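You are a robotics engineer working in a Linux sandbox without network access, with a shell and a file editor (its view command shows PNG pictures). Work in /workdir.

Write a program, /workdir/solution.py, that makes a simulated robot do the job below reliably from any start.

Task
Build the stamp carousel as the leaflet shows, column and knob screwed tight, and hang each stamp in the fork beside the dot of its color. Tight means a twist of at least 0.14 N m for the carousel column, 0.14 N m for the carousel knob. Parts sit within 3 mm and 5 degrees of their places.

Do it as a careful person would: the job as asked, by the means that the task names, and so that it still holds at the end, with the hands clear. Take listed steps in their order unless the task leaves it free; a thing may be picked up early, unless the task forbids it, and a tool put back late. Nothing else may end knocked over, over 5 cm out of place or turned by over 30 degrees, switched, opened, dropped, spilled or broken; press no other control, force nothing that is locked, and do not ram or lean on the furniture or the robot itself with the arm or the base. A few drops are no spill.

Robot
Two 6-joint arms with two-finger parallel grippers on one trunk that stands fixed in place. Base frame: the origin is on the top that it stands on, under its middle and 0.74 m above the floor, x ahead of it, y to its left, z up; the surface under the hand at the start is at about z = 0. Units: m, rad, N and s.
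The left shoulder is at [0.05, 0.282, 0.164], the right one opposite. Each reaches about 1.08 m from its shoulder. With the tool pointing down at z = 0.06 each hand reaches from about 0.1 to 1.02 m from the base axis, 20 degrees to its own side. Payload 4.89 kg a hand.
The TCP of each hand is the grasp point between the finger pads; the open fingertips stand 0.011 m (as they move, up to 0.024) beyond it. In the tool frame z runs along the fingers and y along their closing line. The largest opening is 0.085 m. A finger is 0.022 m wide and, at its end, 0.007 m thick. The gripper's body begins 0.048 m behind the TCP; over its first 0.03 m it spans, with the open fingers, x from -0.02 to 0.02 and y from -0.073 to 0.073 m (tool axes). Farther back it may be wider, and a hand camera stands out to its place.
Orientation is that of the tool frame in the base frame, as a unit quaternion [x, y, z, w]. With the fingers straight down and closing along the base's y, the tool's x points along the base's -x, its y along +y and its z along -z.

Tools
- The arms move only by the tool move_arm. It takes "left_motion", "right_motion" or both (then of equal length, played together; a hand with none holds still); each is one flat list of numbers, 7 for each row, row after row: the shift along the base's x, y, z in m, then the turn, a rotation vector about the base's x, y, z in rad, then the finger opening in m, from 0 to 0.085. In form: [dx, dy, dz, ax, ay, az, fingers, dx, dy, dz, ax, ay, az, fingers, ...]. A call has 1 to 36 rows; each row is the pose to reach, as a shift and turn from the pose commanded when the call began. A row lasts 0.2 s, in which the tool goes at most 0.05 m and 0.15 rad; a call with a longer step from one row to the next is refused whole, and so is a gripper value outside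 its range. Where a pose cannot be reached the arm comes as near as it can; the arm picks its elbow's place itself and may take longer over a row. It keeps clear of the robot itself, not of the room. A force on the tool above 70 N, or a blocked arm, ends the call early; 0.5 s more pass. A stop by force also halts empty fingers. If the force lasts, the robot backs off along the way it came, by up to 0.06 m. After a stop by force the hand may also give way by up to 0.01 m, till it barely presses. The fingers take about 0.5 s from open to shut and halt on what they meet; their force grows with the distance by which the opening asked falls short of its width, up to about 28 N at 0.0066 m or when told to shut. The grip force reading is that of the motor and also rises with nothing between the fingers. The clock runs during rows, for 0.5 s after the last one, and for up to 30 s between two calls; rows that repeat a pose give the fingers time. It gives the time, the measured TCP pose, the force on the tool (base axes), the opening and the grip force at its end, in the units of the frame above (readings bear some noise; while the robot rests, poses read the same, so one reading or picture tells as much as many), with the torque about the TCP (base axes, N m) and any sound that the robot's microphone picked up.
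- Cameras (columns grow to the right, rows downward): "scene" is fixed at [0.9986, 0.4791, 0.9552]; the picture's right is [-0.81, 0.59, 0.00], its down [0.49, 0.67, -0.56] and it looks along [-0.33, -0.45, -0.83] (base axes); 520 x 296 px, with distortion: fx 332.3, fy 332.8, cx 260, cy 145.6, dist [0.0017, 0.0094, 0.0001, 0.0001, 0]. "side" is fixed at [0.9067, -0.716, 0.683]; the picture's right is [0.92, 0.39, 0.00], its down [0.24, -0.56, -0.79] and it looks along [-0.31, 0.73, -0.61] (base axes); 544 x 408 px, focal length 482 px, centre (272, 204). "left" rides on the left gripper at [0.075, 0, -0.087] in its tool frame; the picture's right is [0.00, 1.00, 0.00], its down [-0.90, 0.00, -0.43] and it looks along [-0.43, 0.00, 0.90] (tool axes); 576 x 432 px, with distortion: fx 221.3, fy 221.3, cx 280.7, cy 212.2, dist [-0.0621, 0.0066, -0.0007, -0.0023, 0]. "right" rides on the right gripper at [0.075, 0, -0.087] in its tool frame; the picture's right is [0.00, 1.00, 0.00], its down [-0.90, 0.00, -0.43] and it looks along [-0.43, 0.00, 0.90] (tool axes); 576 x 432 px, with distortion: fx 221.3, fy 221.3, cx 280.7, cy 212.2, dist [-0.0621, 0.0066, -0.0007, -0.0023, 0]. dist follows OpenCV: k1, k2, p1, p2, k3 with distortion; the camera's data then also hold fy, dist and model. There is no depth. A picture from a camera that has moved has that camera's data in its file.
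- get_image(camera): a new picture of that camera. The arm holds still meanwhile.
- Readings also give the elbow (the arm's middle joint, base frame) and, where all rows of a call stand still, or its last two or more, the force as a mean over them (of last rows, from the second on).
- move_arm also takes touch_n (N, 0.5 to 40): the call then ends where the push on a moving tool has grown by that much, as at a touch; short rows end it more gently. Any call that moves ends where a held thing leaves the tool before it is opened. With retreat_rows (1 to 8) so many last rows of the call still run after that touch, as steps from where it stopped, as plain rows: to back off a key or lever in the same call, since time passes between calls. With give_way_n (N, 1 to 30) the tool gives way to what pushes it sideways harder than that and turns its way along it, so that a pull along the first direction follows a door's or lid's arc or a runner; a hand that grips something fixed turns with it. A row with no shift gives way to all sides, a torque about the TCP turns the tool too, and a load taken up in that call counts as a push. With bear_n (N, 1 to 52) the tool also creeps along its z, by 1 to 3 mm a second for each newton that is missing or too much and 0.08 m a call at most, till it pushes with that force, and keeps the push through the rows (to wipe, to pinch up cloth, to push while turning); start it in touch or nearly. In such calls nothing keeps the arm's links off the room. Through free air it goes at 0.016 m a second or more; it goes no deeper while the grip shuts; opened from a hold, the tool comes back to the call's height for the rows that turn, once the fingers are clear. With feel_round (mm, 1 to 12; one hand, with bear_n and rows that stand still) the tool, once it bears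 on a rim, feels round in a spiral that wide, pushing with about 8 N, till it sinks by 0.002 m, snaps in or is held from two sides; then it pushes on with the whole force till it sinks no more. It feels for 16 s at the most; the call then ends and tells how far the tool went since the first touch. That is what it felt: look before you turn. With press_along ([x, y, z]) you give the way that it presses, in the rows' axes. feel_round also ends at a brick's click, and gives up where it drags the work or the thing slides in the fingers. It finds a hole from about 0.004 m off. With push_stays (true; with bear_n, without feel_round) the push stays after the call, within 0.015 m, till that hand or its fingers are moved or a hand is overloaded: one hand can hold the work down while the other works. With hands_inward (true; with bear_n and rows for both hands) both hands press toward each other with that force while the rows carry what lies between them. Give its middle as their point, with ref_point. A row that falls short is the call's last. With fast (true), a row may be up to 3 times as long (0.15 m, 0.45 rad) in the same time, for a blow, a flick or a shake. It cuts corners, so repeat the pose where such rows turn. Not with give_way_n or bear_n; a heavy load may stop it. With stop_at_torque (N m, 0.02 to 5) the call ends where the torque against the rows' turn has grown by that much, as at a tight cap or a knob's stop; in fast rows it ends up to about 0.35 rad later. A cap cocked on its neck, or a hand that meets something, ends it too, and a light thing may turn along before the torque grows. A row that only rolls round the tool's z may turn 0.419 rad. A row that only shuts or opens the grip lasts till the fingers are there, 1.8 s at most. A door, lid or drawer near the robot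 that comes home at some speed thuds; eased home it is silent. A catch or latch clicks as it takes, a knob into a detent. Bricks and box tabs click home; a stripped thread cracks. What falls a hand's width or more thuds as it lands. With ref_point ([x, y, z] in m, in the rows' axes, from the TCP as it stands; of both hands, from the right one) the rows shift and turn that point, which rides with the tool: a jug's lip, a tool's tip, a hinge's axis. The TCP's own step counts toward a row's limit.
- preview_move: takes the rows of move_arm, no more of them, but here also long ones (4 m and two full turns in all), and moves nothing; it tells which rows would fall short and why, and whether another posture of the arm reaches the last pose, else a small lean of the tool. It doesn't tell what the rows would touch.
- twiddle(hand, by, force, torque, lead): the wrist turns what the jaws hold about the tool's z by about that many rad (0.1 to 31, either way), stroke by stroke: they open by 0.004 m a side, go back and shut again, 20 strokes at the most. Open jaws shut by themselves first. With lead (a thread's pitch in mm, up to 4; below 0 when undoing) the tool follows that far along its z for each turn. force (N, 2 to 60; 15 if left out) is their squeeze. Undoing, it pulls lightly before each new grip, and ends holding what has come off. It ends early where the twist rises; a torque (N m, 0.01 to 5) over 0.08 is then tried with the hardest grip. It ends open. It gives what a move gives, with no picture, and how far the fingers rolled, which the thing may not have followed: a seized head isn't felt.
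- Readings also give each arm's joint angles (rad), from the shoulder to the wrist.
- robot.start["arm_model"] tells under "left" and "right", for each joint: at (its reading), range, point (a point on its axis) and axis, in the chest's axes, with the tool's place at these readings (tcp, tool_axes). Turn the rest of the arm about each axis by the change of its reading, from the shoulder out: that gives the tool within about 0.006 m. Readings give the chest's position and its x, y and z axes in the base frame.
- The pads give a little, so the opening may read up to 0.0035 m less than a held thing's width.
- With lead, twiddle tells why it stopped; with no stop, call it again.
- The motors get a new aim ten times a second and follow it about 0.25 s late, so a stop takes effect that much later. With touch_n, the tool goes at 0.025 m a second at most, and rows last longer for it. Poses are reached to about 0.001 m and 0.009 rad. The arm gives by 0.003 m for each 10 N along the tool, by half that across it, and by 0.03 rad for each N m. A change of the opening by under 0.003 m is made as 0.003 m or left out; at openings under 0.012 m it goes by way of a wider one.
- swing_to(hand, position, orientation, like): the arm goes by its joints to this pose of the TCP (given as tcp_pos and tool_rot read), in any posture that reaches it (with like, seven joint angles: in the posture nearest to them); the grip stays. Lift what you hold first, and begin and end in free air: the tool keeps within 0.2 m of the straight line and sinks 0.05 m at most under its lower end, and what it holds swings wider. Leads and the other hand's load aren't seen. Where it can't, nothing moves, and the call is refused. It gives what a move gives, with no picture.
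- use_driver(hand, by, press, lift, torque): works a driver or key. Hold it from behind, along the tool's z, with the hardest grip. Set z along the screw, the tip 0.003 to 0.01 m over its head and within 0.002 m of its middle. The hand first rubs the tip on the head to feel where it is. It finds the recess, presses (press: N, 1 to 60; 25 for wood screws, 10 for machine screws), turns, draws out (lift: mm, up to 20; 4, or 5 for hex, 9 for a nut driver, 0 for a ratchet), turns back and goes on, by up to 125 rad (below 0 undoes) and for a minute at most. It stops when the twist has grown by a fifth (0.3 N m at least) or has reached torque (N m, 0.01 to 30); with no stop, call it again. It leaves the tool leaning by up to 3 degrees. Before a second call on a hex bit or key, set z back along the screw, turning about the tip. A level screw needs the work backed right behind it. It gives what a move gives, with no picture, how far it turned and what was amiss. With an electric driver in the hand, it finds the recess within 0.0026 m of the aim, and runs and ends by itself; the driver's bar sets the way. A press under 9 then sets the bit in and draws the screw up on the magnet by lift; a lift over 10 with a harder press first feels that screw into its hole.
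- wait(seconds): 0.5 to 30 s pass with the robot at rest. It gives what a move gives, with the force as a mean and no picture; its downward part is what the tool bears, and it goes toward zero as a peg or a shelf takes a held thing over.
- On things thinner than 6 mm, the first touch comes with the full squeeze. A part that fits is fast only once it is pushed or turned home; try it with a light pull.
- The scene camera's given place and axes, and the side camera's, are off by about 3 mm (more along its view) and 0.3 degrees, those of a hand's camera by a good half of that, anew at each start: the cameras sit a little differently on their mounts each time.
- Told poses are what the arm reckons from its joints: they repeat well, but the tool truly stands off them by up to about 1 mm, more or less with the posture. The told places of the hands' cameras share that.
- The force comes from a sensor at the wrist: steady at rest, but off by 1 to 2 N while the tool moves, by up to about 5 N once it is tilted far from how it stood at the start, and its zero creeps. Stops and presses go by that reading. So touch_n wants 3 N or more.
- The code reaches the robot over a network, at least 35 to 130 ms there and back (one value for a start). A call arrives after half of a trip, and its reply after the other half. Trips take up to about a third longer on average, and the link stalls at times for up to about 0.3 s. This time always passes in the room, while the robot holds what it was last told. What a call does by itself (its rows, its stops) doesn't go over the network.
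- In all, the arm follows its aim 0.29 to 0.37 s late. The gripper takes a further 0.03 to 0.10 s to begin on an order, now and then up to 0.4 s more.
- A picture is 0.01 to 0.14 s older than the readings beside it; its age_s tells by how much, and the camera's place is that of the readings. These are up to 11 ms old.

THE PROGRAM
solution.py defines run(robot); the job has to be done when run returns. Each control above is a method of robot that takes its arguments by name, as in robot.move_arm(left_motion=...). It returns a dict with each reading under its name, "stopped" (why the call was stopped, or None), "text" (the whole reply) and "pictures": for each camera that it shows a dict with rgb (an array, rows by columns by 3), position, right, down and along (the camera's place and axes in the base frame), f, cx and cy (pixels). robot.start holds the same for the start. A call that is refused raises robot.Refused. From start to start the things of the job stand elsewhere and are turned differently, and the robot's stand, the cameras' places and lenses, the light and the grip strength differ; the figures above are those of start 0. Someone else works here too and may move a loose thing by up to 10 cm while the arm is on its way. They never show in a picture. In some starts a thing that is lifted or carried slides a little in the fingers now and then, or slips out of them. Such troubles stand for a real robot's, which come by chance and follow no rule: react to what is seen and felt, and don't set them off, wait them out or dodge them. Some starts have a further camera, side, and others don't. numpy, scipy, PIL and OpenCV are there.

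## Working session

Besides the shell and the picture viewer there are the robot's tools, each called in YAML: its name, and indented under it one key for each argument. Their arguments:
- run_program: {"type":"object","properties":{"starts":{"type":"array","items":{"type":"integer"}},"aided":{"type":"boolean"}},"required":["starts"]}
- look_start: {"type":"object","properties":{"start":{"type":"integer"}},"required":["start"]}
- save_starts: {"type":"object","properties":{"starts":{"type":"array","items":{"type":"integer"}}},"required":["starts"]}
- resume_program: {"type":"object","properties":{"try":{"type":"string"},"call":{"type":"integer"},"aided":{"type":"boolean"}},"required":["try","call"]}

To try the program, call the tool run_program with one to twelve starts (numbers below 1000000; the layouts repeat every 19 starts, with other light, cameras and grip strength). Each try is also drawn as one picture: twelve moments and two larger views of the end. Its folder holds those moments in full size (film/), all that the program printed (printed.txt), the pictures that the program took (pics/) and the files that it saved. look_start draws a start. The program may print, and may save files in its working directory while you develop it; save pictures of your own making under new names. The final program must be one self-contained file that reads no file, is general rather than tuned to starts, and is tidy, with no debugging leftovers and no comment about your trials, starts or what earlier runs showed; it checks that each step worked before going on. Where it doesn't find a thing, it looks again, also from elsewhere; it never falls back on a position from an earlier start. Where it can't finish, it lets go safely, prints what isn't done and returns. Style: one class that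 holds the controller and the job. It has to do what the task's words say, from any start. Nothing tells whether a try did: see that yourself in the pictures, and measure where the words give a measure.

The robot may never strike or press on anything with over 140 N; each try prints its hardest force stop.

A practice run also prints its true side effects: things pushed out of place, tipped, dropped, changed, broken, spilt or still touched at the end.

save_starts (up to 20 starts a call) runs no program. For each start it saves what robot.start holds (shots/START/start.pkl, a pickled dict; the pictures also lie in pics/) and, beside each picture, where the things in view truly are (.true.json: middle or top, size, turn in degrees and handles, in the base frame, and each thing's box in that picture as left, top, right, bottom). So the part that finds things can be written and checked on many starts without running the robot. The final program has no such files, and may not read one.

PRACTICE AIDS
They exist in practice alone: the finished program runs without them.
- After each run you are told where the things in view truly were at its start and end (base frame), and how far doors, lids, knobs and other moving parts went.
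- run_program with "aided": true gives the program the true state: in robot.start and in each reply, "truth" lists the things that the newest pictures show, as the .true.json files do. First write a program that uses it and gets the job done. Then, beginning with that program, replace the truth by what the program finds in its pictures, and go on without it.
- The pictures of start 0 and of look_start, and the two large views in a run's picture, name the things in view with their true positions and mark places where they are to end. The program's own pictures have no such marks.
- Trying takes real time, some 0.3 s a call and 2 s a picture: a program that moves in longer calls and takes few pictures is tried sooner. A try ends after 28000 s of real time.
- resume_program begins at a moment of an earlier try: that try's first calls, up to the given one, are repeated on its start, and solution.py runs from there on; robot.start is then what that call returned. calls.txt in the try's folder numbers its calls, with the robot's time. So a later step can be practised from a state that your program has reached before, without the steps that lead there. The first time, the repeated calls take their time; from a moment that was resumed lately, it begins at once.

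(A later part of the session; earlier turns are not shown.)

```bash
cd /workdir && cat src/25_recognition* src/30_motion*
```

```text
    # ------------------------------------------------------------------ recognising the things

    def rests(self, name, kind):
        """The ways in which a thing may rest, with its middle over the origin."""
        symmetry = {"foot": 1, "column": 1, "knob": 1, "wheel": 15, "stamp": 12, "tray": 60, "leaflet": 90}[kind]
        span = {"wheel": 45, "stamp": 180, "tray": 180}.get(kind, 360) * DEG
        rests = list(self.spins(symmetry, span))
        if name in self.mounted:
            return [self.pose(self.things[name].pose[2, 3] * UP) @ rest for rest in rests]
        lying = []
        if kind == "column":
            lying = [self.pose((-0.048, 0, 0.0145), (0, pitch * DEG, 0)) for pitch in (95, 89)]
        elif kind == "stamp" and name in self.lost:
            lying = [self.pose((0, 0.034, 0.0115), (89 * DEG, 0, 0)), self.pose((-0.034, 0, 0.022), (0, 102 * DEG, 0))]
        elif kind == "knob" and name in self.lost:
            lying = [self.pose((-0.01, 0, 0.015), (0, 90 * DEG, 0))]
        rests += [spin @ rest for rest in lying for spin in self.spins(48)]
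        return [self.pose((0, 0, 0.002 if kind in GRIPS else 0)) @ rest for rest in rests]

    def settle(self, name, kind, guess, views, reach=0.004):
        """Fits a thing that is at rest. It is taken to stand level on the ground unless the views say otherwise."""
        if name in self.mounted:
            return self.fit(name, kind, guess, views, LOOSE if kind == "stamp" and len(views) > 1 else ROCKING, reach)
        if kind in GRIPS and len(views) > 1:
            guess, score = self.fit(name, kind, guess, views, LOOSE, reach)
            ground = self.ground(guess[:3, 3])
            if guess[2, 2] < np.cos(5 * DEG) or abs(guess[2, 3] - ground) > 0.003:
                return guess, score
            guess = self.pose((*guess[:2, 3], ground), self.bearing(guess[:3, 0]) * UP)
        return self.fit(name, kind, guess, views, LEVEL, reach)

    def overlaps(self, name, kind, pose):
        """Whether a thing at this pose would stick in another one, other than its seat."""
        hull = self.apply(pose, self.shapes[kind].hull)
        core = (hull + hull.mean(0)) / 2
        joined = ("foot", *self.mounted)
        return any(self.distances(thing.kind, thing.pose, core).min() < -0.002 for other, thing in self.things.items()
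                   if other not in (name, *self.lost) and thing.kind != "tray"
                   and not (name in joined and other in joined and thing.kind != kind))

    def share_seen(self, name, kind, pose, view):
        points, _ = self.outline(kind, pose, view.camera[:3, 3])
        return self.in_sight(view, points, name).mean() if len(points) else 0.0

    def search(self, name, kind, views, centre, reach, count=10):
        """Rows of (score, pose), the best first, for where a thing may be within reach of a centre."""
        found = []
        for guess in self.candidates(name, kind, self.rests(name, kind), views, centre, reach, count):
            if kind in GRIPS and name not in self.mounted:
                guess[2, 3] += self.ground(guess[:3, 3]) - 0.002
            pose, score = self.settle(name, kind, guess, views, 0.004 if kind in GRIPS else 0.012)
            score *= min(1.0, 2 * np.mean([self.share_seen(name, kind, pose, view) for view in views]))
            if score > GOOD_FIT[kind] and not self.overlaps(name, kind, pose):
                found.append((score, pose))
        return sorted(found, key=lambda row: -row[0])

    def shown(self, name, views):
        """The views that show most of a thing, from nearby."""
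        thing = self.things[name]
        return [view for view in views if np.linalg.norm(self.middle(name) - view.camera[:3, 3]) < 0.42
                and self.share_seen(name, thing.kind, thing.pose, view) > 0.4]

    def track(self, name, views, reach=0.14, centre=None):
        """Corrects a thing's pose from new views, and seeks it within reach if it has gone. Tells whether it is there."""
        thing = self.things[name]
        pose, score = self.settle(name, thing.kind, thing.pose, views)
        score *= not self.overlaps(name, thing.kind, pose)
        if score < GOOD_FIT[thing.kind] + 0.1 or name in self.lost:
            found = self.search(name, thing.kind, views, self.middle(name) if centre is None else centre, reach)
            if found and found[0][0] > score + 0.05:
                score, pose = found[0]
        if score < GOOD_FIT[thing.kind]:
            return False
        self.relocate(name, self.turn_to_dots(pose, views) if name == "wheel" else pose)
        return True

    def relocate(self, name, pose):
        """Gives a thing a new pose. What is mounted on the carousel goes along with its anchor."""
        before = self.things[name].pose
        if name == self.anchor():
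            shift = self.pose((*(pose - before)[:2, 3], 0))
            for other in ("foot", *self.mounted):
                self.things[other].pose = (pose @ np.linalg.inv(before) if other in FORKS else shift) @ self.things[other].pose
        self.things[name].pose = pose

    def anchor(self):
        """The part by which the carousel is best seen."""
        return "wheel" if "knob" in self.mounted else "foot"

    def track_others(self, name, views):
        """Follows the carousel, and the loose parts that have plainly left their places, as far as the views show them."""
        if name != self.anchor() and self.shown(self.anchor(), views):
            self.track(self.anchor(), views)
        for other, thing in self.things.items():
            if thing.kind in GRIPS and other not in (name, self.held, *self.mounted):
                good = self.shown(other, views)
                if good and self.settle(other, thing.kind, thing.pose, good)[1] < 0.75 * GOOD_FIT[thing.kind]:
                    self.lost.add(other)
                    found = self.search(other, thing.kind, views, self.middle(other), 0.14)
                    if found and found[0][0] > GOOD_FIT[thing.kind] + 0.08:
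                        thing.pose = found[0][1]

    def tint(self, name, views, points):
        """The middling colour at these points of a thing, as a brightness and two hues."""
        values = [self.sample(view.image, self.project(view, points)[0])[self.in_sight(view, points, name)] for view in views]
        values = np.vstack(values)
        return np.median(values, 0) if len(values) else np.full(3, np.nan)

    def handle_tint(self, name, views):
        handle = self.heading(np.arange(12) * 30 * DEG) * 0.007 + 0.056 * UP
        return self.tint(name, self.shown(name, views) or views, self.apply(self.things[name].pose, handle))

    @staticmethod
    def likeness(tints):
        """How well each of these tints goes with each of the leaflet's colours, whatever the cast and the glare."""
        wanted = np.log(np.array(list(COLOURS.values())) + 25) @ OPPONENTS
        return np.nan_to_num(tints - np.nanmean(tints, 0)) @ (wanted - wanted.mean(0)).T

    def sort_stamps(self, views):
        """Names the stamps after the colours of their handles."""
        stamps = [self.things[name] for name in FORKS]
        tints = np.array([self.handle_tint(name, views) for name in FORKS])
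        for stamp, colour in zip(*linear_sum_assignment(self.likeness(tints), maximize=True)):
            self.things[FORKS[colour]], self.tints[FORKS[colour]] = stamps[stamp], tints[stamp]

    def has_its_colour(self, name, views):
        """Whether the stamp that was seen is the named one. If it is another, the two change places."""
        tint = self.handle_tint(name, views)
        loose = [name, *(colour for colour in FORKS if colour not in self.mounted)]
        colour = min(loose, key=lambda colour: np.linalg.norm(tint - self.tints[colour]) * (0.3 if colour == name else 1))
        if colour != name:
            self.things[name], self.things[colour] = self.things[colour], self.things[name]
            self.lost = self.lost - {colour} | {name}
        return colour == name

    def turn_to_dots(self, pose, views):
        """The same pose of the wheel, with its x towards the first of the leaflet's dots."""
        dot = self.heading(np.arange(8) * 45 * DEG) * 0.004 + (0.0388, 0, 0.0057)
        forks = pose @ self.spins(8)
        likeness = self.likeness(np.array([self.tint("wheel", views, self.apply(fork, dot)) for fork in forks]))
        return forks[np.argmax([np.trace(np.roll(likeness, -first, 0)) for first in range(8)])]

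    def turn_to_label(self, name, views):
        """Turns a stamp's pose so that its label is on the side of -y. Tells whether both long sides were seen."""
        stamp, sides = self.things[name], []
        for side in (-1, 1):
            points = self.apply(stamp.pose, [(x * MM, side * 0.0112, z * MM) for x in range(-15, 16, 3) for z in (8, 10, 12)])
            facing = [view for view in views if side * stamp.pose[:3, 1] @ self.unit(view.camera[:3, 3] - points[16]) > 0.2]
            sides.append(self.tint(name, facing, points)[1:] @ WOOD_HUE if facing else np.nan)
        top = self.apply(stamp.pose, [(x * MM, y * MM, 0.018) for x in (-18, -15, 15, 18) for y in (-7, 0, 7)])
        undecided = self.tint(name, views, top)[1:] @ WOOD_HUE + 0.09
        if np.argmin(np.where(np.isnan(sides), undecided, sides)):
            stamp.pose = stamp.pose @ self.pose(turn=np.pi * UP)
        return not np.isnan(sides).any()

    # ------------------------------------------------------------------ the arms and the room round them

    @staticmethod
    def fingertip(opening):
        """How far the fingertips stand beyond the TCP."""
        return np.sqrt(0.0575 ** 2 - (opening / 2 - 0.0055) ** 2) - 0.033

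    @staticmethod
    def tool_poses(stances):
        stances = np.asarray(stances, float)
        flat = stances.reshape(-1, 6)
        poses = np.tile(np.eye(4), (len(flat), 1, 1))
        poses[:, :3, :3] = Rotation.from_euler("ZYX", flat[:, 3:]).as_matrix() * (-1, 1, -1)
        poses[:, :3, 3] = flat[:, :3]
        return poses.reshape(stances.shape[:-1] + (4, 4))

    def stances(self, hand, tools):
        """Tool poses as stances, with the yaw wound as the wrist's roll has to take it."""
        flat = np.reshape(tools, (-1, 4, 4))
        angles = Rotation.from_matrix(flat[:, :3, :3] * (-1, 1, -1)).as_euler("ZYX")
        wound = self.arm(hand, flat).wound
        angles[:, 0] = wound + self.wrap(angles[:, 0] - wound)
        return np.c_[flat[:, :3, 3], angles].reshape(np.shape(tools)[:-2] + (6,))

    def raised(self, poses, height):
        return self.pose(height * UP) @ poses

    def tool(self, hand):
        return self.pose(self.state[hand + "_tcp_pos"], Rotation.from_quat(self.state[hand + "_tool_rot"]).as_rotvec())

    def opening(self, hand):
        return float(np.clip(self.state[hand + "_opening"], 0, WIDE_OPEN))

    @staticmethod
    def shoulder(hand):
        return np.array(SHOULDER) * (1, 1 if hand == "left" else -1, 1)

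    def arm(self, hand, tools):
        """Inverse kinematics, elbow up: spheres along the links, and whether each pose is in reach."""
        side = 1 if hand == "right" else -1
        shoulder = self.shoulder(hand)
        along = tools[:, :3, 2]
        wrist = tools[:, :3, 3] - 0.242 * along
        span = np.linalg.norm((wrist - shoulder)[:, :2], axis=1)
        swing = self.bearing(wrist - shoulder) - side * np.arcsin(0.134 / np.maximum(span, 0.134))
        ahead = self.heading(swing)
        inward = side * np.cross(UP, ahead)
        pitch_axis = side * self.unit(np.cross(along, inward))
        middle_wrist = wrist - 0.1 * pitch_axis
        first_wrist = middle_wrist - 0.127 * inward
        forward, height = ((first_wrist - shoulder) * ahead).sum(1), first_wrist[:, 2] - shoulder[2]
        stretch = np.hypot(forward, height)
        lift = np.arctan2(height, forward) + np.arccos(np.clip((0.425 ** 2 - 0.392 ** 2 + stretch ** 2) / (0.85 * stretch), -1, 1))
        elbow = shoulder + 0.425 * (np.cos(lift)[:, None] * ahead + np.sin(lift)[:, None] * UP)
        roll = np.arctan2(-(tools[:, :3, 1] * pitch_axis).sum(1), -(tools[:, :3, 0] * pitch_axis).sum(1))
        rim = [shoulder + 0.188 * inward + 0.04 * (np.cos(angle) * ahead + np.sin(angle) * UP) for angle in np.arange(8) * 45 * DEG]
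        links = (*((point, point, 0.03, 1) for point in rim), (shoulder + 0.038 * inward, shoulder + 0.158 * inward, 0.06, 4),
                 (shoulder + 0.138 * inward, elbow + 0.138 * inward, 0.045, 20),
                 (elbow + 0.138 * inward, elbow, 0.06, 3), (elbow, first_wrist, 0.047, 10),
                 (first_wrist - 0.03 * inward, middle_wrist, 0.05, 4), (middle_wrist - 0.04 * pitch_axis, wrist, 0.05, 4),
                 (wrist - 0.04 * along, wrist + 0.08 * along, 0.05, 4))
        return SimpleNamespace(
            centres=np.concatenate([np.linspace(a, b, count, axis=1) for a, b, _, count in links], 1),
            radii=np.concatenate([np.full(count, radius) for _, _, radius, count in links]), wound=swing + roll,
            in_reach=(span > 0.17) & (stretch > 0.15) & (stretch < 0.79) & (lift < 170 * DEG) & (abs(roll) < 2.97))

    def hand_spheres(self, opening):
        """Rows of (x, y, z, radius) in the tool frame: the finger pads, their links, the palm and the camera."""
        inner, tip = opening / 2, self.fingertip(opening)
        pads = [(sx * x, sy * (inner + y), tip - back, radius) for sx in (-1, 1) for sy in (-1, 1)
                for x, y, back, radius in ((0.007, 0.004, 0.004, 0.005), (0.005, 0.005, 0.016, 0.008), (0.005, 0.007, 0.03, 0.009))]
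        links = [(0, sy * y, z, radius) for sy in (-1, 1)
                 for y, z, radius in ((inner + 0.01, tip - 0.045, 0.017), (inner + 0.022, tip - 0.054, 0.018), (0.045, -0.072, 0.026))]
        body = [(0, 0, -0.08, 0.036), (0, 0, -0.115, 0.046), (0.075, 0, -0.098, 0.034), (0.045, 0, -0.125, 0.03), (-0.042, 0, -0.093, 0.028)]
        return np.array(pads + links + body)

    def spheres(self, hand, tools, opening):
        """Spheres that cover an arm and its hand at each of these poses, from the shoulder out."""
        arm, hand_rows = self.arm(hand, tools), self.hand_spheres(opening)[::-1]
        centres = np.einsum("nij,kj->nki", tools[:, :3, :3], hand_rows[:, :3]) + tools[:, None, :3, 3]
        return np.concatenate([arm.centres, centres], 1), np.r_[arm.radii, hand_rows[:, 3]], arm.in_reach

    @staticmethod
    def apart(centres, radii, other_centres, other_radii):
        """The least gap between two sets of spheres, pose by pose."""
        squares = (centres ** 2).sum(-1)[:, :, None] + (other_centres ** 2).sum(-1)[:, None] - 2 * centres @ other_centres.swapaxes(1, 2)
        return (np.sqrt(np.maximum(squares, 0)) - radii[:, None] - other_radii).min((1, 2))

    def between_arms(self, hand, tools, others):
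        """The gap between an arm, at each of these tool poses, and the other arm at all of those."""
        centres, radii, _ = self.spheres(HANDS[hand == "left"], others, WIDE_OPEN)
        return self.apart(*self.spheres(hand, tools, WIDE_OPEN)[:2], centres.reshape(1, -1, 3), np.tile(radii, len(others)))

    def clearance(self, hand, tools, opening, ignore=()):
        """The gap, up to 0.04 m, that an arm and its load leave at each pose; -1 out of reach."""
        flat = np.reshape(tools, (-1, 4, 4))
        centres, radii, in_reach = self.spheres(hand, flat, opening)
        upper_arm, forearm, wrist_and_hand, all_but_pads = slice(32), slice(32, None), slice(49, None), slice(-12)
        stand = self.distances("stand", np.eye(4), centres[:, forearm].reshape(-1, 3)).reshape(len(flat), -1) - radii[forearm]
        beside = np.linalg.norm((centres - self.shoulder(HANDS[hand == "left"]))[..., :2], axis=-1) - radii - 0.19
        gaps = np.min([
            np.minimum((centres[..., 2] - radii)[:, all_but_pads].min(1) - TRAY_FLOOR, 0.04), stand.min(1), beside.min(1),
            self.apart(centres[:, upper_arm], radii[upper_arm], centres[:, wrist_and_hand], radii[wrist_and_hand]) - 0.01], 0)
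        if hand == self.holder:
            load = self.apply(self.grip, self.shapes[self.things[self.held].kind].hull)
            centres = np.concatenate([centres, np.einsum("nij,kj->nki", flat[:, :3, :3], load) + flat[:, None, :3, 3]], 1)
            radii = np.r_[radii, np.full(len(load), 0.002)]
        for name, thing in self.things.items():
            if name == self.held or name in ignore:
                continue
            shape = self.shapes[thing.kind]
            local = (centres - thing.pose[:3, 3]) @ thing.pose[:3, :3] - shape.middle
            which, sphere = np.nonzero((abs(local) - shape.extent).max(-1) < radii + 0.04)
            if len(which):
                np.minimum.at(gaps, which, self.distances(thing.kind, thing.pose, centres[which, sphere]) - radii[sphere])
        return np.where(in_reach, gaps, -1).reshape(np.shape(tools)[:-2])

    # ------------------------------------------------------------------ moving

    @staticmethod
    def steps(start, goal, step, turn):
        """Evenly spaced stances after a start, up to a goal."""
        count = max(np.linalg.norm((goal - start)[:3]) / step, abs(goal - start)[3:].sum() / turn, 1)
        return np.linspace(start, goal, int(np.ceil(count)) + 1)[1:]

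    def command(self, hand, shifts, **options):
        """Moves a hand by these rows of shifts and turns. Tells whether it went on to the end."""
        rows = np.c_[shifts, np.full(len(shifts), self.fingers[hand])]
        self.state = self.robot.move_arm(**{hand + "_motion": rows.ravel().tolist()}, **options)
        if hand == self.holder:
            name, part = self.held, self.things[self.held]
            part.pose = self.tool(hand) @ self.grip
            if self.opening(hand) < GRIPS[part.kind][0] / 3:
                self.held = self.holder = None
                if name not in self.mounted:
                    self.lost.add(name)
                    part.pose = self.pose(self.middle(name) * (1, 1, 0))
                raise RuntimeError(f"the {self.title(name)} slipped out of the fingers")
        return not self.state["stopped"]

    def glide(self, hand, goal, step=0.04, **options):
        """Moves the tool straight to a pose. Tells whether it got there."""
        tools = self.tool_poses(self.steps(*self.stances(hand, [self.tool(hand), goal]), step, 0.13))
        while len(tools):
            start = self.tool(hand)
            turns = Rotation.from_matrix(tools[:, :3, :3] @ start[:3, :3].T).as_rotvec()
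            count = min(34, np.argmax(np.r_[np.linalg.norm(turns, axis=1) > 2.8, True]))
            rows = np.c_[tools[:count, :3, 3] - start[:3, 3], turns[:count]]
            tools = tools[count:]
            if not self.command(hand, rows if len(tools) else np.vstack([rows, rows[-1], rows[-1]]), **options):
                return False
        return self.mismatch(self.tool(hand), goal)[0] < 0.004

    def creep(self, hand, goal, step=0.004, touch=5):
        """Like glide, but slow, and stops at a touch."""
        return self.glide(hand, goal, step, touch_n=touch)

    def leg_cost(self, hand, start, end, opening, least, alone):
        """What a straight leg costs on top of its length: for passing close by things, and for going across low down."""
        tools = self.tool_poses(self.steps(start, end, 0.012, 0.1))
        gaps = self.clearance(hand, tools, opening)
        if not alone:
            gaps = np.minimum(gaps, self.between_arms(hand, tools, self.tool(HANDS[hand == "left"])[None]) - 0.015)
        lowest = tools[:, 2, 3] - (0.07 if hand == self.holder else 0.02)
        skimming = np.linalg.norm((end - start)[:2]) * np.maximum(0.13 - lowest, 0).mean()
        return np.maximum(0.02 - gaps, 0).sum() + 100 * skimming if gaps.min() > least else np.inf

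    def route(self, hand, goal, opening, alone=False):
        """The corners of a short and roomy way to a pose, or None; if `alone`, as if the other arm were away."""
        start, end = self.stances(hand, [self.tool(hand), goal])
        least = np.clip(self.clearance(hand, np.array([self.tool(hand), goal]), opening).min() - 0.003, -0.03, 0.004)
        corners = [stance + np.r_[rise * UP, 0, 0, 0] for rise in (0, 0.04, 0.08, 0.13, 0.2) for stance in (start, end)]
        shoulder = self.shoulder(hand)[:2]
        for share, inward, height in itertools.product((0, 0.5, 1), (0, 0.25, 0.45, -0.2), (0.24, 0.4)):
            between = start + share * (end - start)
            corners.append(np.r_[between[:2] + inward * (shoulder - between[:2]), height, np.clip(between[3], -2, 2), 0, 0])
        corners = np.array(corners)
        spans = abs(corners[:, None] - corners)
        costs = np.linalg.norm(spans[..., :3], axis=-1) + 0.1 * spans[..., 3:].sum(-1) + 0.05
        blocked = 2 + np.flatnonzero(self.clearance(hand, self.tool_poses(corners[2:]), opening) <= least)
        costs[blocked], checked = np.inf, set()
        while True:
            _, before = dijkstra(costs, indices=0, return_predecessors=True)
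            way = [1]
            while way[0] > 0:
                way.insert(0, before[way[0]])
            if way[0] < 0:
                return None
            fresh = set(zip(way, way[1:])) - checked
            if not fresh:
                return self.tool_poses(corners[way[1:]])
            for a, b in fresh:
                costs[a, b] += self.leg_cost(hand, corners[a], corners[b], opening, least, alone)
            checked |= fresh

    def follow(self, hand, goal, opening):
        """Takes a hand through free air to a pose, if there is a way. Empty fingers then take the opening."""
        opening = self.opening(hand) if hand == self.holder else opening
        corners = self.route(hand, goal, max(self.opening(hand), opening))
        if corners is None:
            return False
        for corner in corners:
            if not self.glide(hand, corner, 0.03 if hand == self.holder else 0.04):
                raise RuntimeError(f"the {hand} hand was held up on its way")
        if hand != self.holder and abs(self.opening(hand) - opening) > 0.003:
            self.set_fingers(hand, opening)
        return True

    def park(self, hand, others):
        """Takes a hand to where it is out of the way of the other one, which is to pass these tool poses."""
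        side = 1 if hand == "left" else -1
        tools = self.tool_poses([(*(self.shoulder(hand) * (1, 1, 0) + reach * self.heading(side * angle * DEG) + height * UP), 0, 0, 0)
                                 for angle in range(-45, 31, 5) for reach in (0.3, 0.4, 0.5, 0.6, 0.7) for height in (0.36, 0.55)])
        distance = np.minimum(self.between_arms(hand, tools, others), 0.2)
        merit = distance + 0.05 * side * tools[:, 1, 3] - 0.2 * tools[:, 2, 3] + 30 * np.minimum(self.clearance(hand, tools, WIDE_OPEN), 0.012)
        if any(self.follow(hand, tool, WIDE_OPEN) for tool in tools[np.argsort(-merit)[:8]]):
            self.parked.add(hand)

    def make_way(self, hand, goal):
        """Has the other hand parked, well clear of this one's way to a pose and on down."""
        other = HANDS[hand == "left"]
        corners = self.route(hand, goal, self.opening(hand), alone=True)
        if corners is None:
            return
        corners = self.stances(hand, [self.tool(hand), *corners, self.raised(goal, -0.1)])
        way = self.tool_poses(np.vstack([corners[0], *(self.steps(a, b, 0.1, 1) for a, b in zip(corners, corners[1:]))]))
        if other not in self.parked or self.between_arms(other, self.tool(other)[None], way)[0] < 0.04:
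            self.park(other, way)
        self.parked.discard(hand)

    def travel(self, hand, goal, opening=WIDE_OPEN):
        self.make_way(hand, goal)
        if not self.follow(hand, goal, opening):
            raise RuntimeError(f"the {hand} hand has no free way")

    def set_fingers(self, hand, opening):
        self.fingers[hand] = opening
        self.command(hand, np.zeros((3, 6)))
```

```bash
cd /workdir && cat src/35_looking* src/40_handling*
```

```text
    # ------------------------------------------------------------------ looking

    def viewpoints(self, hand, point, azimuth, distance):
        """Tool poses, the best first, from which the hand's camera sees a point while it looks along an azimuth."""
        options = np.array(list(itertools.product(
            np.array([0, -15, 15, -35, 35, -60, 60, 180]) * DEG, np.array([0, -15, 20, 45]) * DEG, (0, -0.5, 0.5), (1, 1.25, 1.6))))
        turn, tilt, aside, farther = options.T
        tools = self.tool_poses(np.c_[np.zeros((len(options), 3)), azimuth + turn, tilt, np.zeros(len(options))])
        sight = self.unit(np.c_[np.full(len(options), -0.42), aside, np.ones(len(options))])
        tools[:, :3, 3] = point - np.einsum("nij,nj->ni", tools[:, :3, :3], CAMERA + sight * (distance * farther)[:, None])
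        wanted = self.unit(0.42 * self.heading(azimuth) - UP)
        astray = np.linalg.norm(np.einsum("nij,nj->ni", tools[:, :3, :3], sight) - wanted, axis=1)
        gaps = self.clearance(hand, tools, WIDE_OPEN)
        cost = 2 * astray + 0.5 * abs(tilt) + 0.5 * abs(aside) + farther - 40 * np.minimum(gaps, 0.025)
        order = np.argsort(cost)
        return tools[order][gaps[order] > 0.006]

    def view_of(self, hand, point, azimuth, distance):
        """A view of a point along about this azimuth, or None where the hand can't get one."""
        for tool in self.viewpoints(hand, point, azimuth, distance)[:4]:
            self.make_way(hand, tool)
            if self.follow(hand, tool, WIDE_OPEN):
                return self.photograph(hand)
        return None

    def look_round(self, hand, point, azimuth, count, distance):
        """Views of a point from evenly spaced sides, taken in the order that winds the wrist least."""
        yaw = self.stances(hand, self.tool(hand))[3]
        azimuths = np.sort(self.wrap(azimuth + np.arange(count) * 2 * np.pi / count))
        azimuths = azimuths if abs(azimuths[0] - yaw) < abs(azimuths[-1] - yaw) else azimuths[::-1]
        views = [self.view_of(hand, point, angle, distance) for angle in azimuths]
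        return [view for view in views if view]

    def nearest_hand(self, point):
        """The hand that gets the better look at a point."""
        counts = [len(self.viewpoints(hand, point, 0.0, 0.3)) for hand in HANDS]
        own = int(point[1] < 0)
        return HANDS[own if 2 * counts[own] >= counts[1 - own] else 1 - own]

    def locate(self, hand, name):
        """Takes a close look at a thing from opposite sides; where it isn't there, looks for it further afield."""
        for count in (2, 2, 4, 6, 6):
            pose, before = self.things[name].pose, self.middle(name)
            if not self.upright(name):
                azimuth = self.bearing(pose[:3, 2]) + 90 * DEG
            else:
                azimuth = self.bearing(pose[:3, 1]) if name in FORKS else 90 * DEG
            views = self.look_round(hand, before, azimuth, count, 0.23)
            self.track_others(name, views)
            if not views or not self.track(name, views):
                self.seek(name)
                continue
            sure = np.linalg.norm(self.middle(name) - before) < 0.02
            if name in FORKS and name not in self.mounted:
                sure = self.has_its_colour(name, views) and sure
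                sure = sure and (not self.upright(name) or self.turn_to_label(name, views) or count > 4)
            if sure:
                self.lost.discard(name)
                return
        raise RuntimeError(f"the {self.title(name)} can't be made out")

    def seek(self, name):
        """Looks for a lost thing from higher up: round its last place, and then all over the work place."""
        last = self.middle(name) * (1, 1, 0)
        others = [self.middle(other) * (1, 1, 0) for other in (*TRAYS, "foot") if other in self.things]
        for place in (last, *(last + 0.2 * self.heading(np.arange(4) * 90 * DEG)), *others):
            views = self.look_round(self.nearest_hand(place), place, 45 * DEG, 4 if place is last else 2, 0.32)
            if not views:
                continue
            self.track_others(name, views)
            if name in FORKS and name in self.mounted:
                if self.track(name, views):
                    return
                self.mounted.remove(name)
            if name not in ("foot", *self.mounted):
                self.lost.add(name)
            if self.track(name, views, 0.22, place):
                return
        raise RuntimeError(f"the {self.title(name)} is nowhere to be seen")

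    # ------------------------------------------------------------------ the survey

    def overview(self):
        """Views of the whole work place: the hands look down and back from high over where they stand."""
        views = [self.photograph("scene")]
        for hand in HANDS:
            wrist = np.r_[self.tool(hand)[:2, 3], 0.62]
            for tilt in (40 * DEG, 0):
                goal = self.tool_poses((0, 0, 0, 0, tilt, 0))
                goal[:3, 3] = wrist + 0.242 * goal[:3, 2]
                self.glide(hand, self.raised(self.tool(hand), max(0, 0.378 - self.tool(hand)[2, 3])))
                self.glide(hand, goal)
                views.append(self.photograph(hand))
        return views

    def register(self, names, kind, regions, reach):
        """Gives the missing ones of these names to the best fits in the regions, each a centre and its views."""
        missing = [name for name in names if name not in self.things]
        if not missing:
            return
        found = [row for centre, views in regions if views for row in self.search(None, kind, views, centre, reach, 10 + len(missing))]
        for _, pose in sorted(found, key=lambda row: -row[0]):
            middle = self.apply(pose, self.shapes[kind].middle)
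            twin = any(np.linalg.norm(middle - self.middle(name)) < self.shapes[kind].extent[:2].min() * 1.8
                       for name in names if name in self.things)
            if missing and not twin and not self.overlaps(None, kind, pose):
                self.things[missing.pop(0)] = SimpleNamespace(kind=kind, pose=pose)

    def survey(self):
        """Finds all things of the job, and how the cameras sit on the hands."""
        whole = [((0.35, 0), self.overview())]
        self.register(["leaflet"], "leaflet", whole, 0.45)
        self.register(TRAYS, "tray", whole, 0.5)
        self.register(["foot"], "foot", whole, 0.5)
        for place in itertools.product((0.5, 0.3), (0, 0.3, -0.3), [0]):
            if "foot" not in self.things:
                views = self.look_round(self.nearest_hand(np.array(place)), np.array(place), 90 * DEG, 2, 0.4)
                self.register(["foot"], "foot", [(place, views)], 0.25)
        if "foot" not in self.things:
            raise RuntimeError("the foot is nowhere to be seen")
        for hand in HANDS[::-1]:
            if hand not in self.mount_error:
                self.calibrate_on_foot(hand)
        self.find_parts()

    def calibrate_on_foot(self, hand):
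        for _ in range(3):
            far = self.look_round(hand, self.middle("foot"), 0.0, 3, 0.34)
            if not far or not self.track("foot", far[-1:]):
                self.seek("foot")
                continue
            views = far + self.look_round(hand, self.middle("foot"), 45 * DEG, 4, 0.24)
            foot = self.things["foot"]
            fits = [self.fit("foot", "foot", foot.pose, [view], LEVEL, 0.008) for view in views]
            if min(score for _, score in fits) > 0.3 and max(self.mismatch(pose, foot.pose)[0] for pose, _ in fits) < 0.012:
                return self.calibrate(hand, views)
        raise RuntimeError("the foot can't be made out")

    def find_parts(self):
        """Looks over the trays for the parts, and over the table round them while any is missing."""
        trays = sorted((self.middle(name) * (1, 1, 0) for name in TRAYS if name in self.things), key=lambda place: -place[1])
        round_foot = self.middle("foot") * (1, 1, 0) + 0.33 * self.heading(np.array([90, -90, 130, 50, -130, -50]) * DEG)
        seen = []
        for places in (trays, *round_foot[:, None]):
            regions = [(place, self.look_round(self.nearest_hand(place), place, 45 * DEG, 4, 0.34)) for place in places]
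            seen += [view for _, views in regions for view in views]
            self.register(TRAYS, "tray", regions, 0.2)
            for name in set(TRAYS) & set(self.things):
                self.things[name].pose = self.fit(name, "tray", self.things[name].pose, self.shown(name, seen), LEVEL, 0.008)[0]
            for names, kind in ((["wheel"], "wheel"), (FORKS, "stamp"), (["knob"], "knob"), (["column"], "column")):
                self.register(names, kind, regions, 0.28)
            missing = [name for name in (*SEATS, *FORKS) if name not in self.things]
            if not missing:
                return self.sort_stamps(seen)
        raise RuntimeError(f"{len(missing)} of the parts are nowhere to be seen")

    # ------------------------------------------------------------------ taking and putting down

    def grasps(self, name, leans):
        """Tool poses that take a part with the hand leaning by these angles, and a cost for each."""
        part = self.things[name]
        width, heights = GRIPS[part.kind]
        tip, upright = self.fingertip(width), self.upright(name)
        pads = self.hand_spheres(width + SPARE_OPENING)[:12]
        axis = UP if upright else part.pose[:3, 2]
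        yaws = self.bearing(part.pose[:3, 1]) + np.arange(24) * 15 * DEG if upright else self.bearing(axis) + np.array([0, np.pi])
        tools, costs = [], []
        for yaw, lean, (rank, height) in itertools.product(yaws, np.array(leans) * DEG, enumerate(heights[:1] if upright else heights)):
            tool = self.tool_poses((0, 0, 0, yaw, lean, 0))
            corners = self.apply(tool, [(-0.011, 0, tip), (0.011, 0, tip)])
            on_axis = self.apply(tool, (-0.009 * np.clip(lean / (35 * DEG), -1, 1) if upright else 0, 0, tip))
            beyond = ((on_axis - corners) @ axis).max() if upright else 0
            tool[:3, 3] = self.apply(part.pose, (0, 0, height + beyond)) - on_axis
            tool[2, 3] += 0 if upright else np.clip(self.ground(tool[:3, 3]) + 0.0025 - tool[2, 3] - corners[:, 2].min(), -0.008, 0.003)
            if upright or (self.distances(part.kind, part.pose, self.apply(tool, pads[:, :3])) - pads[:, 3]).min() > 0.002:
                tools.append(tool)
                costs.append(0.1 * rank + (abs(lean) if upright else 0))
        return np.reshape(tools, (-1, 4, 4)), np.array(costs)

    def room(self, hand, name, tools, ignore=()):
        """The gap that the hand leaves as it comes down to each of these poses and shuts on a part, or lets go of it."""
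        width, ignore = GRIPS[self.things[name].kind][0], (name, *ignore)
        way = np.array([self.raised(tools, height) for height in (0, 0.012, 0.03, 0.06, 0.1)])
        return np.minimum(self.clearance(hand, way, width + SPARE_OPENING, ignore).min(0), self.clearance(hand, tools, width, ignore))

    def plan(self, name, hands, leans, goals, ignore=()):
        """The roomiest way to take a part and bring it to one of the goals, or None."""
        grasps, costs = self.grasps(name, leans)
        if not len(grasps) or not len(goals):
            return None
        grips = np.linalg.inv(grasps) @ self.things[name].pose
        if name in FORKS and len(goals) == 1:
            costs = costs + 0.6 * abs(grips[:, 0, 0]) + 0.2 * (grips[:, 0, 1] < 0)
        best = None
        for hand in hands:
            gaps = self.room(hand, name, grasps, ignore if name in self.mounted else ())
            cost = costs + np.linalg.norm(self.middle(name) - self.shoulder(hand)) + 0.008 / np.clip(gaps, 0.001, 0.012)
            for index in [index for index in np.argsort(cost) if gaps[index] > 0.001][:16]:
                if best and cost[index] + 0.008 / 0.012 >= best.cost:
                    break
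                places = goals @ np.linalg.inv(grips[index])
                place_gaps = self.room(hand, name, places, ignore)
                winding = abs(self.stances(hand, places)[:, 3] - self.stances(hand, grasps[index])[3])
                total = np.where(place_gaps > 0.001, cost[index] + 0.008 / np.clip(place_gaps, 0.001, 0.012) + 0.01 * winding, np.inf)
                if total.min() < (best.cost if best else np.inf):
                    best = SimpleNamespace(cost=total.min(), hand=hand, grasp=grasps[index], goal=goals[total.argmin()])
        return best

    def free_spots(self, name, footprint):
        """Upright poses on the level among the things of the job, where a part of this radius is clear of all else."""
        corners = [self.apply(thing.pose, self.shapes[thing.kind].hull) for thing in self.things.values() if thing.kind not in GRIPS]
        table = cv2.convexHull(np.vstack([*corners, np.zeros(3)])[:, :2].astype(np.float32))
        spots = self.middle("foot") * (1, 1, 0) + [(x, y, 0) for x, y in itertools.product(np.arange(-0.45, 0.45, 0.015), repeat=2)]
        spots = spots[[cv2.pointPolygonTest(table, (x, y), True) > footprint for x, y, _ in spots]]
        spots[:, 2] = [self.ground(spot) for spot in spots]
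        gaps = np.full(len(spots), 0.06)
        for other, thing in self.things.items():
            if other != name:
                gap = np.min([self.distances(thing.kind, thing.pose, spots + z * UP) for z in (0.004, 0.05, 0.09)], 0) - footprint
                gaps = np.minimum(gaps, np.where(gap > 0.01, 0.06, gap) if thing.kind == "tray" else gap)
        spots = spots[gaps > 0.01][np.argsort((0.05 * np.linalg.norm(spots - self.middle(name), axis=1) - gaps)[gaps > 0.01])]
        chosen, above = [], self.raised(self.spins(4) @ self.tool_poses(np.zeros(6)), GRIPS[self.things[name].kind][1][0] + 0.024)
        while len(spots) and len(chosen) < 8:
            reachable = max(self.room(hand, name, self.pose(spots[0]) @ above).max() for hand in HANDS) > 0.01
            chosen += [spots[0]] * int(reachable)
            spots = spots[np.linalg.norm(spots - spots[0], axis=1) > (0.05 if reachable else 0.025)]
        return np.reshape([self.pose(spot) @ spin for spot in chosen for spin in self.spins(8)], (-1, 4, 4))

    def plan_clearing(self, name, hands):
        """A way to stand a part on a free spot, or else to lay it there so that it can be stood up next."""
        part = self.things[name]
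        shape = self.shapes[part.kind]
        spots = self.free_spots(name, np.linalg.norm(shape.points[:, :2], axis=1).max())
        if self.upright(name):
            return self.plan(name, hands, (0, 15, -15, 30, -30, 45), spots)
        plan = self.plan(name, hands, (45, 38, 52, 60), spots)
        if plan:
            return plan
        lying = self.free_spots(name, shape.radius) @ self.pose(-self.middle(name) * (1, 1, 0) - self.ground(self.middle(name)) * UP)
        grasps, _ = self.grasps(name, (45,))
        following = lying[:, None] @ grasps[grasps[:, :3, 2] @ part.pose[:3, 2] < 0]
        if following.size:
            gaps = np.max([self.room(hand, name, following).max(1) for hand in HANDS], 0)
            lying = lying[gaps >= min(gaps.max(), 0.008)]
        return self.plan(name, hands, (0, 20, -20, 40), lying @ part.pose)

    def fetch(self, name, goals, ignore=()):
        """Takes up a part, with the hand straight above it, so that it can be brought to one of the goals.

        A part that lies, or that the hand can't come straight down on, is first stood on a free spot.
        Gives the goal that was chosen.
        """
        def make_plan():
            direct = self.plan(name, HANDS, (0,), goals(), ignore) if self.upright(name) else None
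            return direct, direct or self.plan_clearing(name, HANDS)

        for _ in range(7):
            plan = None if name in self.lost else make_plan()[1]
            hand = plan.hand if plan else self.nearest_hand(self.middle(name))
            self.locate(hand, name)
            direct, plan = make_plan()
            if plan is None:
                self.make_room(name)
            elif plan.hand == hand and self.take(hand, name, plan.grasp):
                if direct:
                    return plan.goal
                self.put_down(plan.goal)
        raise RuntimeError(f"the {self.title(name)} can't be taken")

    def make_room(self, name):
        """Moves the nearest loose part away from one that the hand can't get at."""
        loose = [other for other in (*SEATS, *FORKS) if other != name and other not in self.mounted]
        for other in sorted(loose, key=lambda other: np.linalg.norm(self.middle(other) - self.middle(name)))[:2]:
            plan = self.plan_clearing(other, HANDS)
            if plan:
                self.locate(plan.hand, other)
                plan = self.plan_clearing(other, [plan.hand])
            if plan and self.take(plan.hand, other, plan.grasp):
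                return self.put_down(plan.goal)
        raise RuntimeError(f"the hands can't get at the {self.title(name)}")

    def come_down(self, hand, name, grasp):
        """Brings open fingers down round a part, to a pose or till just above what it rests on."""
        if not self.creep(hand, grasp):
            if self.mismatch(self.tool(hand), grasp)[0] > 0.004:
                raise RuntimeError(f"the fingers met something on their way to the {self.title(name)}")
            self.glide(hand, self.raised(self.tool(hand), 0.002))

    def take(self, hand, name, grasp, lift=0.05):
        """Grips a part and lifts it. Gives False, with the hand above it, if it isn't where it was seen."""
        part = self.things[name]
        width = GRIPS[part.kind][0]
        top = self.apply(part.pose, self.shapes[part.kind].hull)[:, 2].max()
        self.travel(hand, self.raised(grasp, top + 0.045 - grasp[2, 3]), width + SPARE_OPENING)
        pose, score = self.fit(name, part.kind, part.pose, [self.photograph(hand)], LEVEL)
        shift = self.apply(pose, self.shapes[part.kind].middle) - self.middle(name)
        if score < 0.65 * GOOD_FIT[part.kind] or np.linalg.norm(shift) > 0.005:
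            return False
        sideways = self.pose(shift @ grasp[:3, 1] * grasp[:3, 1])
        part.pose = sideways @ part.pose
        self.come_down(hand, name, sideways @ grasp)
        self.set_fingers(hand, 0)
        if abs(self.opening(hand) - width) > 0.004:
            self.set_fingers(hand, max(width, self.opening(hand)) + SPARE_OPENING)
            raise RuntimeError(f"the fingers missed the {self.title(name)}")
        self.held, self.holder, self.taken_from = name, hand, part.pose
        self.grip = np.linalg.inv(self.tool(hand)) @ part.pose
        self.creep(hand, self.raised(self.tool(hand), lift), touch=10)
        return True

    def check_grip(self, view):
        """Corrects, from a view of the holding hand, how the part sits in the fingers.

        The fingers' play lets it stand a little to a side; any other change counts only where the view is plain about it.
        """
        part, tool = self.things[self.held], self.tool(self.holder)
        shifted = np.array(ROCKING) * (1, 1, 1, 1, 1, 1e-4)
        pose, score = self.fit(self.held, part.kind, part.pose, [view], shifted)
        guesses = [self.pose(x * tool[:3, 0] + z * tool[:3, 2]) @ part.pose for x in (-0.005, 0, 0.005) for z in (-0.003, 0.003, 0.009)]
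        fits = [self.fit(self.held, part.kind, guess, [view], SLID, axes=tool[:3, :3]) for guess in guesses]
        pose, score = max([(pose, score + (0.15 if score > 0.5 else 0.1)), *fits], key=lambda row: row[1])
        if score > GOOD_FIT[part.kind]:
            part.pose, self.grip = pose, np.linalg.inv(tool) @ pose

    def holding_at(self, pose):
        """The tool pose that brings the held part to a pose."""
        return pose @ np.linalg.inv(self.grip)

    def let_go(self, spare=SPARE_OPENING):
        """Opens the fingers round the held part. Gives the hand."""
        hand = self.holder
        self.held = self.holder = None
        self.set_fingers(hand, self.opening(hand) + spare)
        return hand

    def withdraw(self, hand, height):
        """Takes the empty hand straight up till its TCP is at this height."""
        if self.tool(hand)[2, 3] < height - 0.002:
            self.glide(hand, self.raised(self.tool(hand), height - self.tool(hand)[2, 3]), 0.012)

    def put_down(self, goal):
        """Sets the held part on the table or a tray, and lets go of it."""
        hand, name = self.holder, self.held
        self.travel(hand, self.holding_at(self.raised(goal, 0.04)))
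        view = self.photograph(hand)
        self.check_grip(view)
        self.track_others(name, [view])
        if self.clearance(hand, self.holding_at(self.raised(goal, 0.008)), self.opening(hand), TRAYS) < -0.002:
            raise RuntimeError(f"the spot for the {self.title(name)} is taken")
        self.creep(hand, self.holding_at(self.raised(goal, 0.012)))
        self.creep(hand, self.holding_at(self.raised(goal, -0.012)), 0.001, 4)
        self.things[name].pose = goal
        self.withdraw(self.let_go(), 0.15)
```

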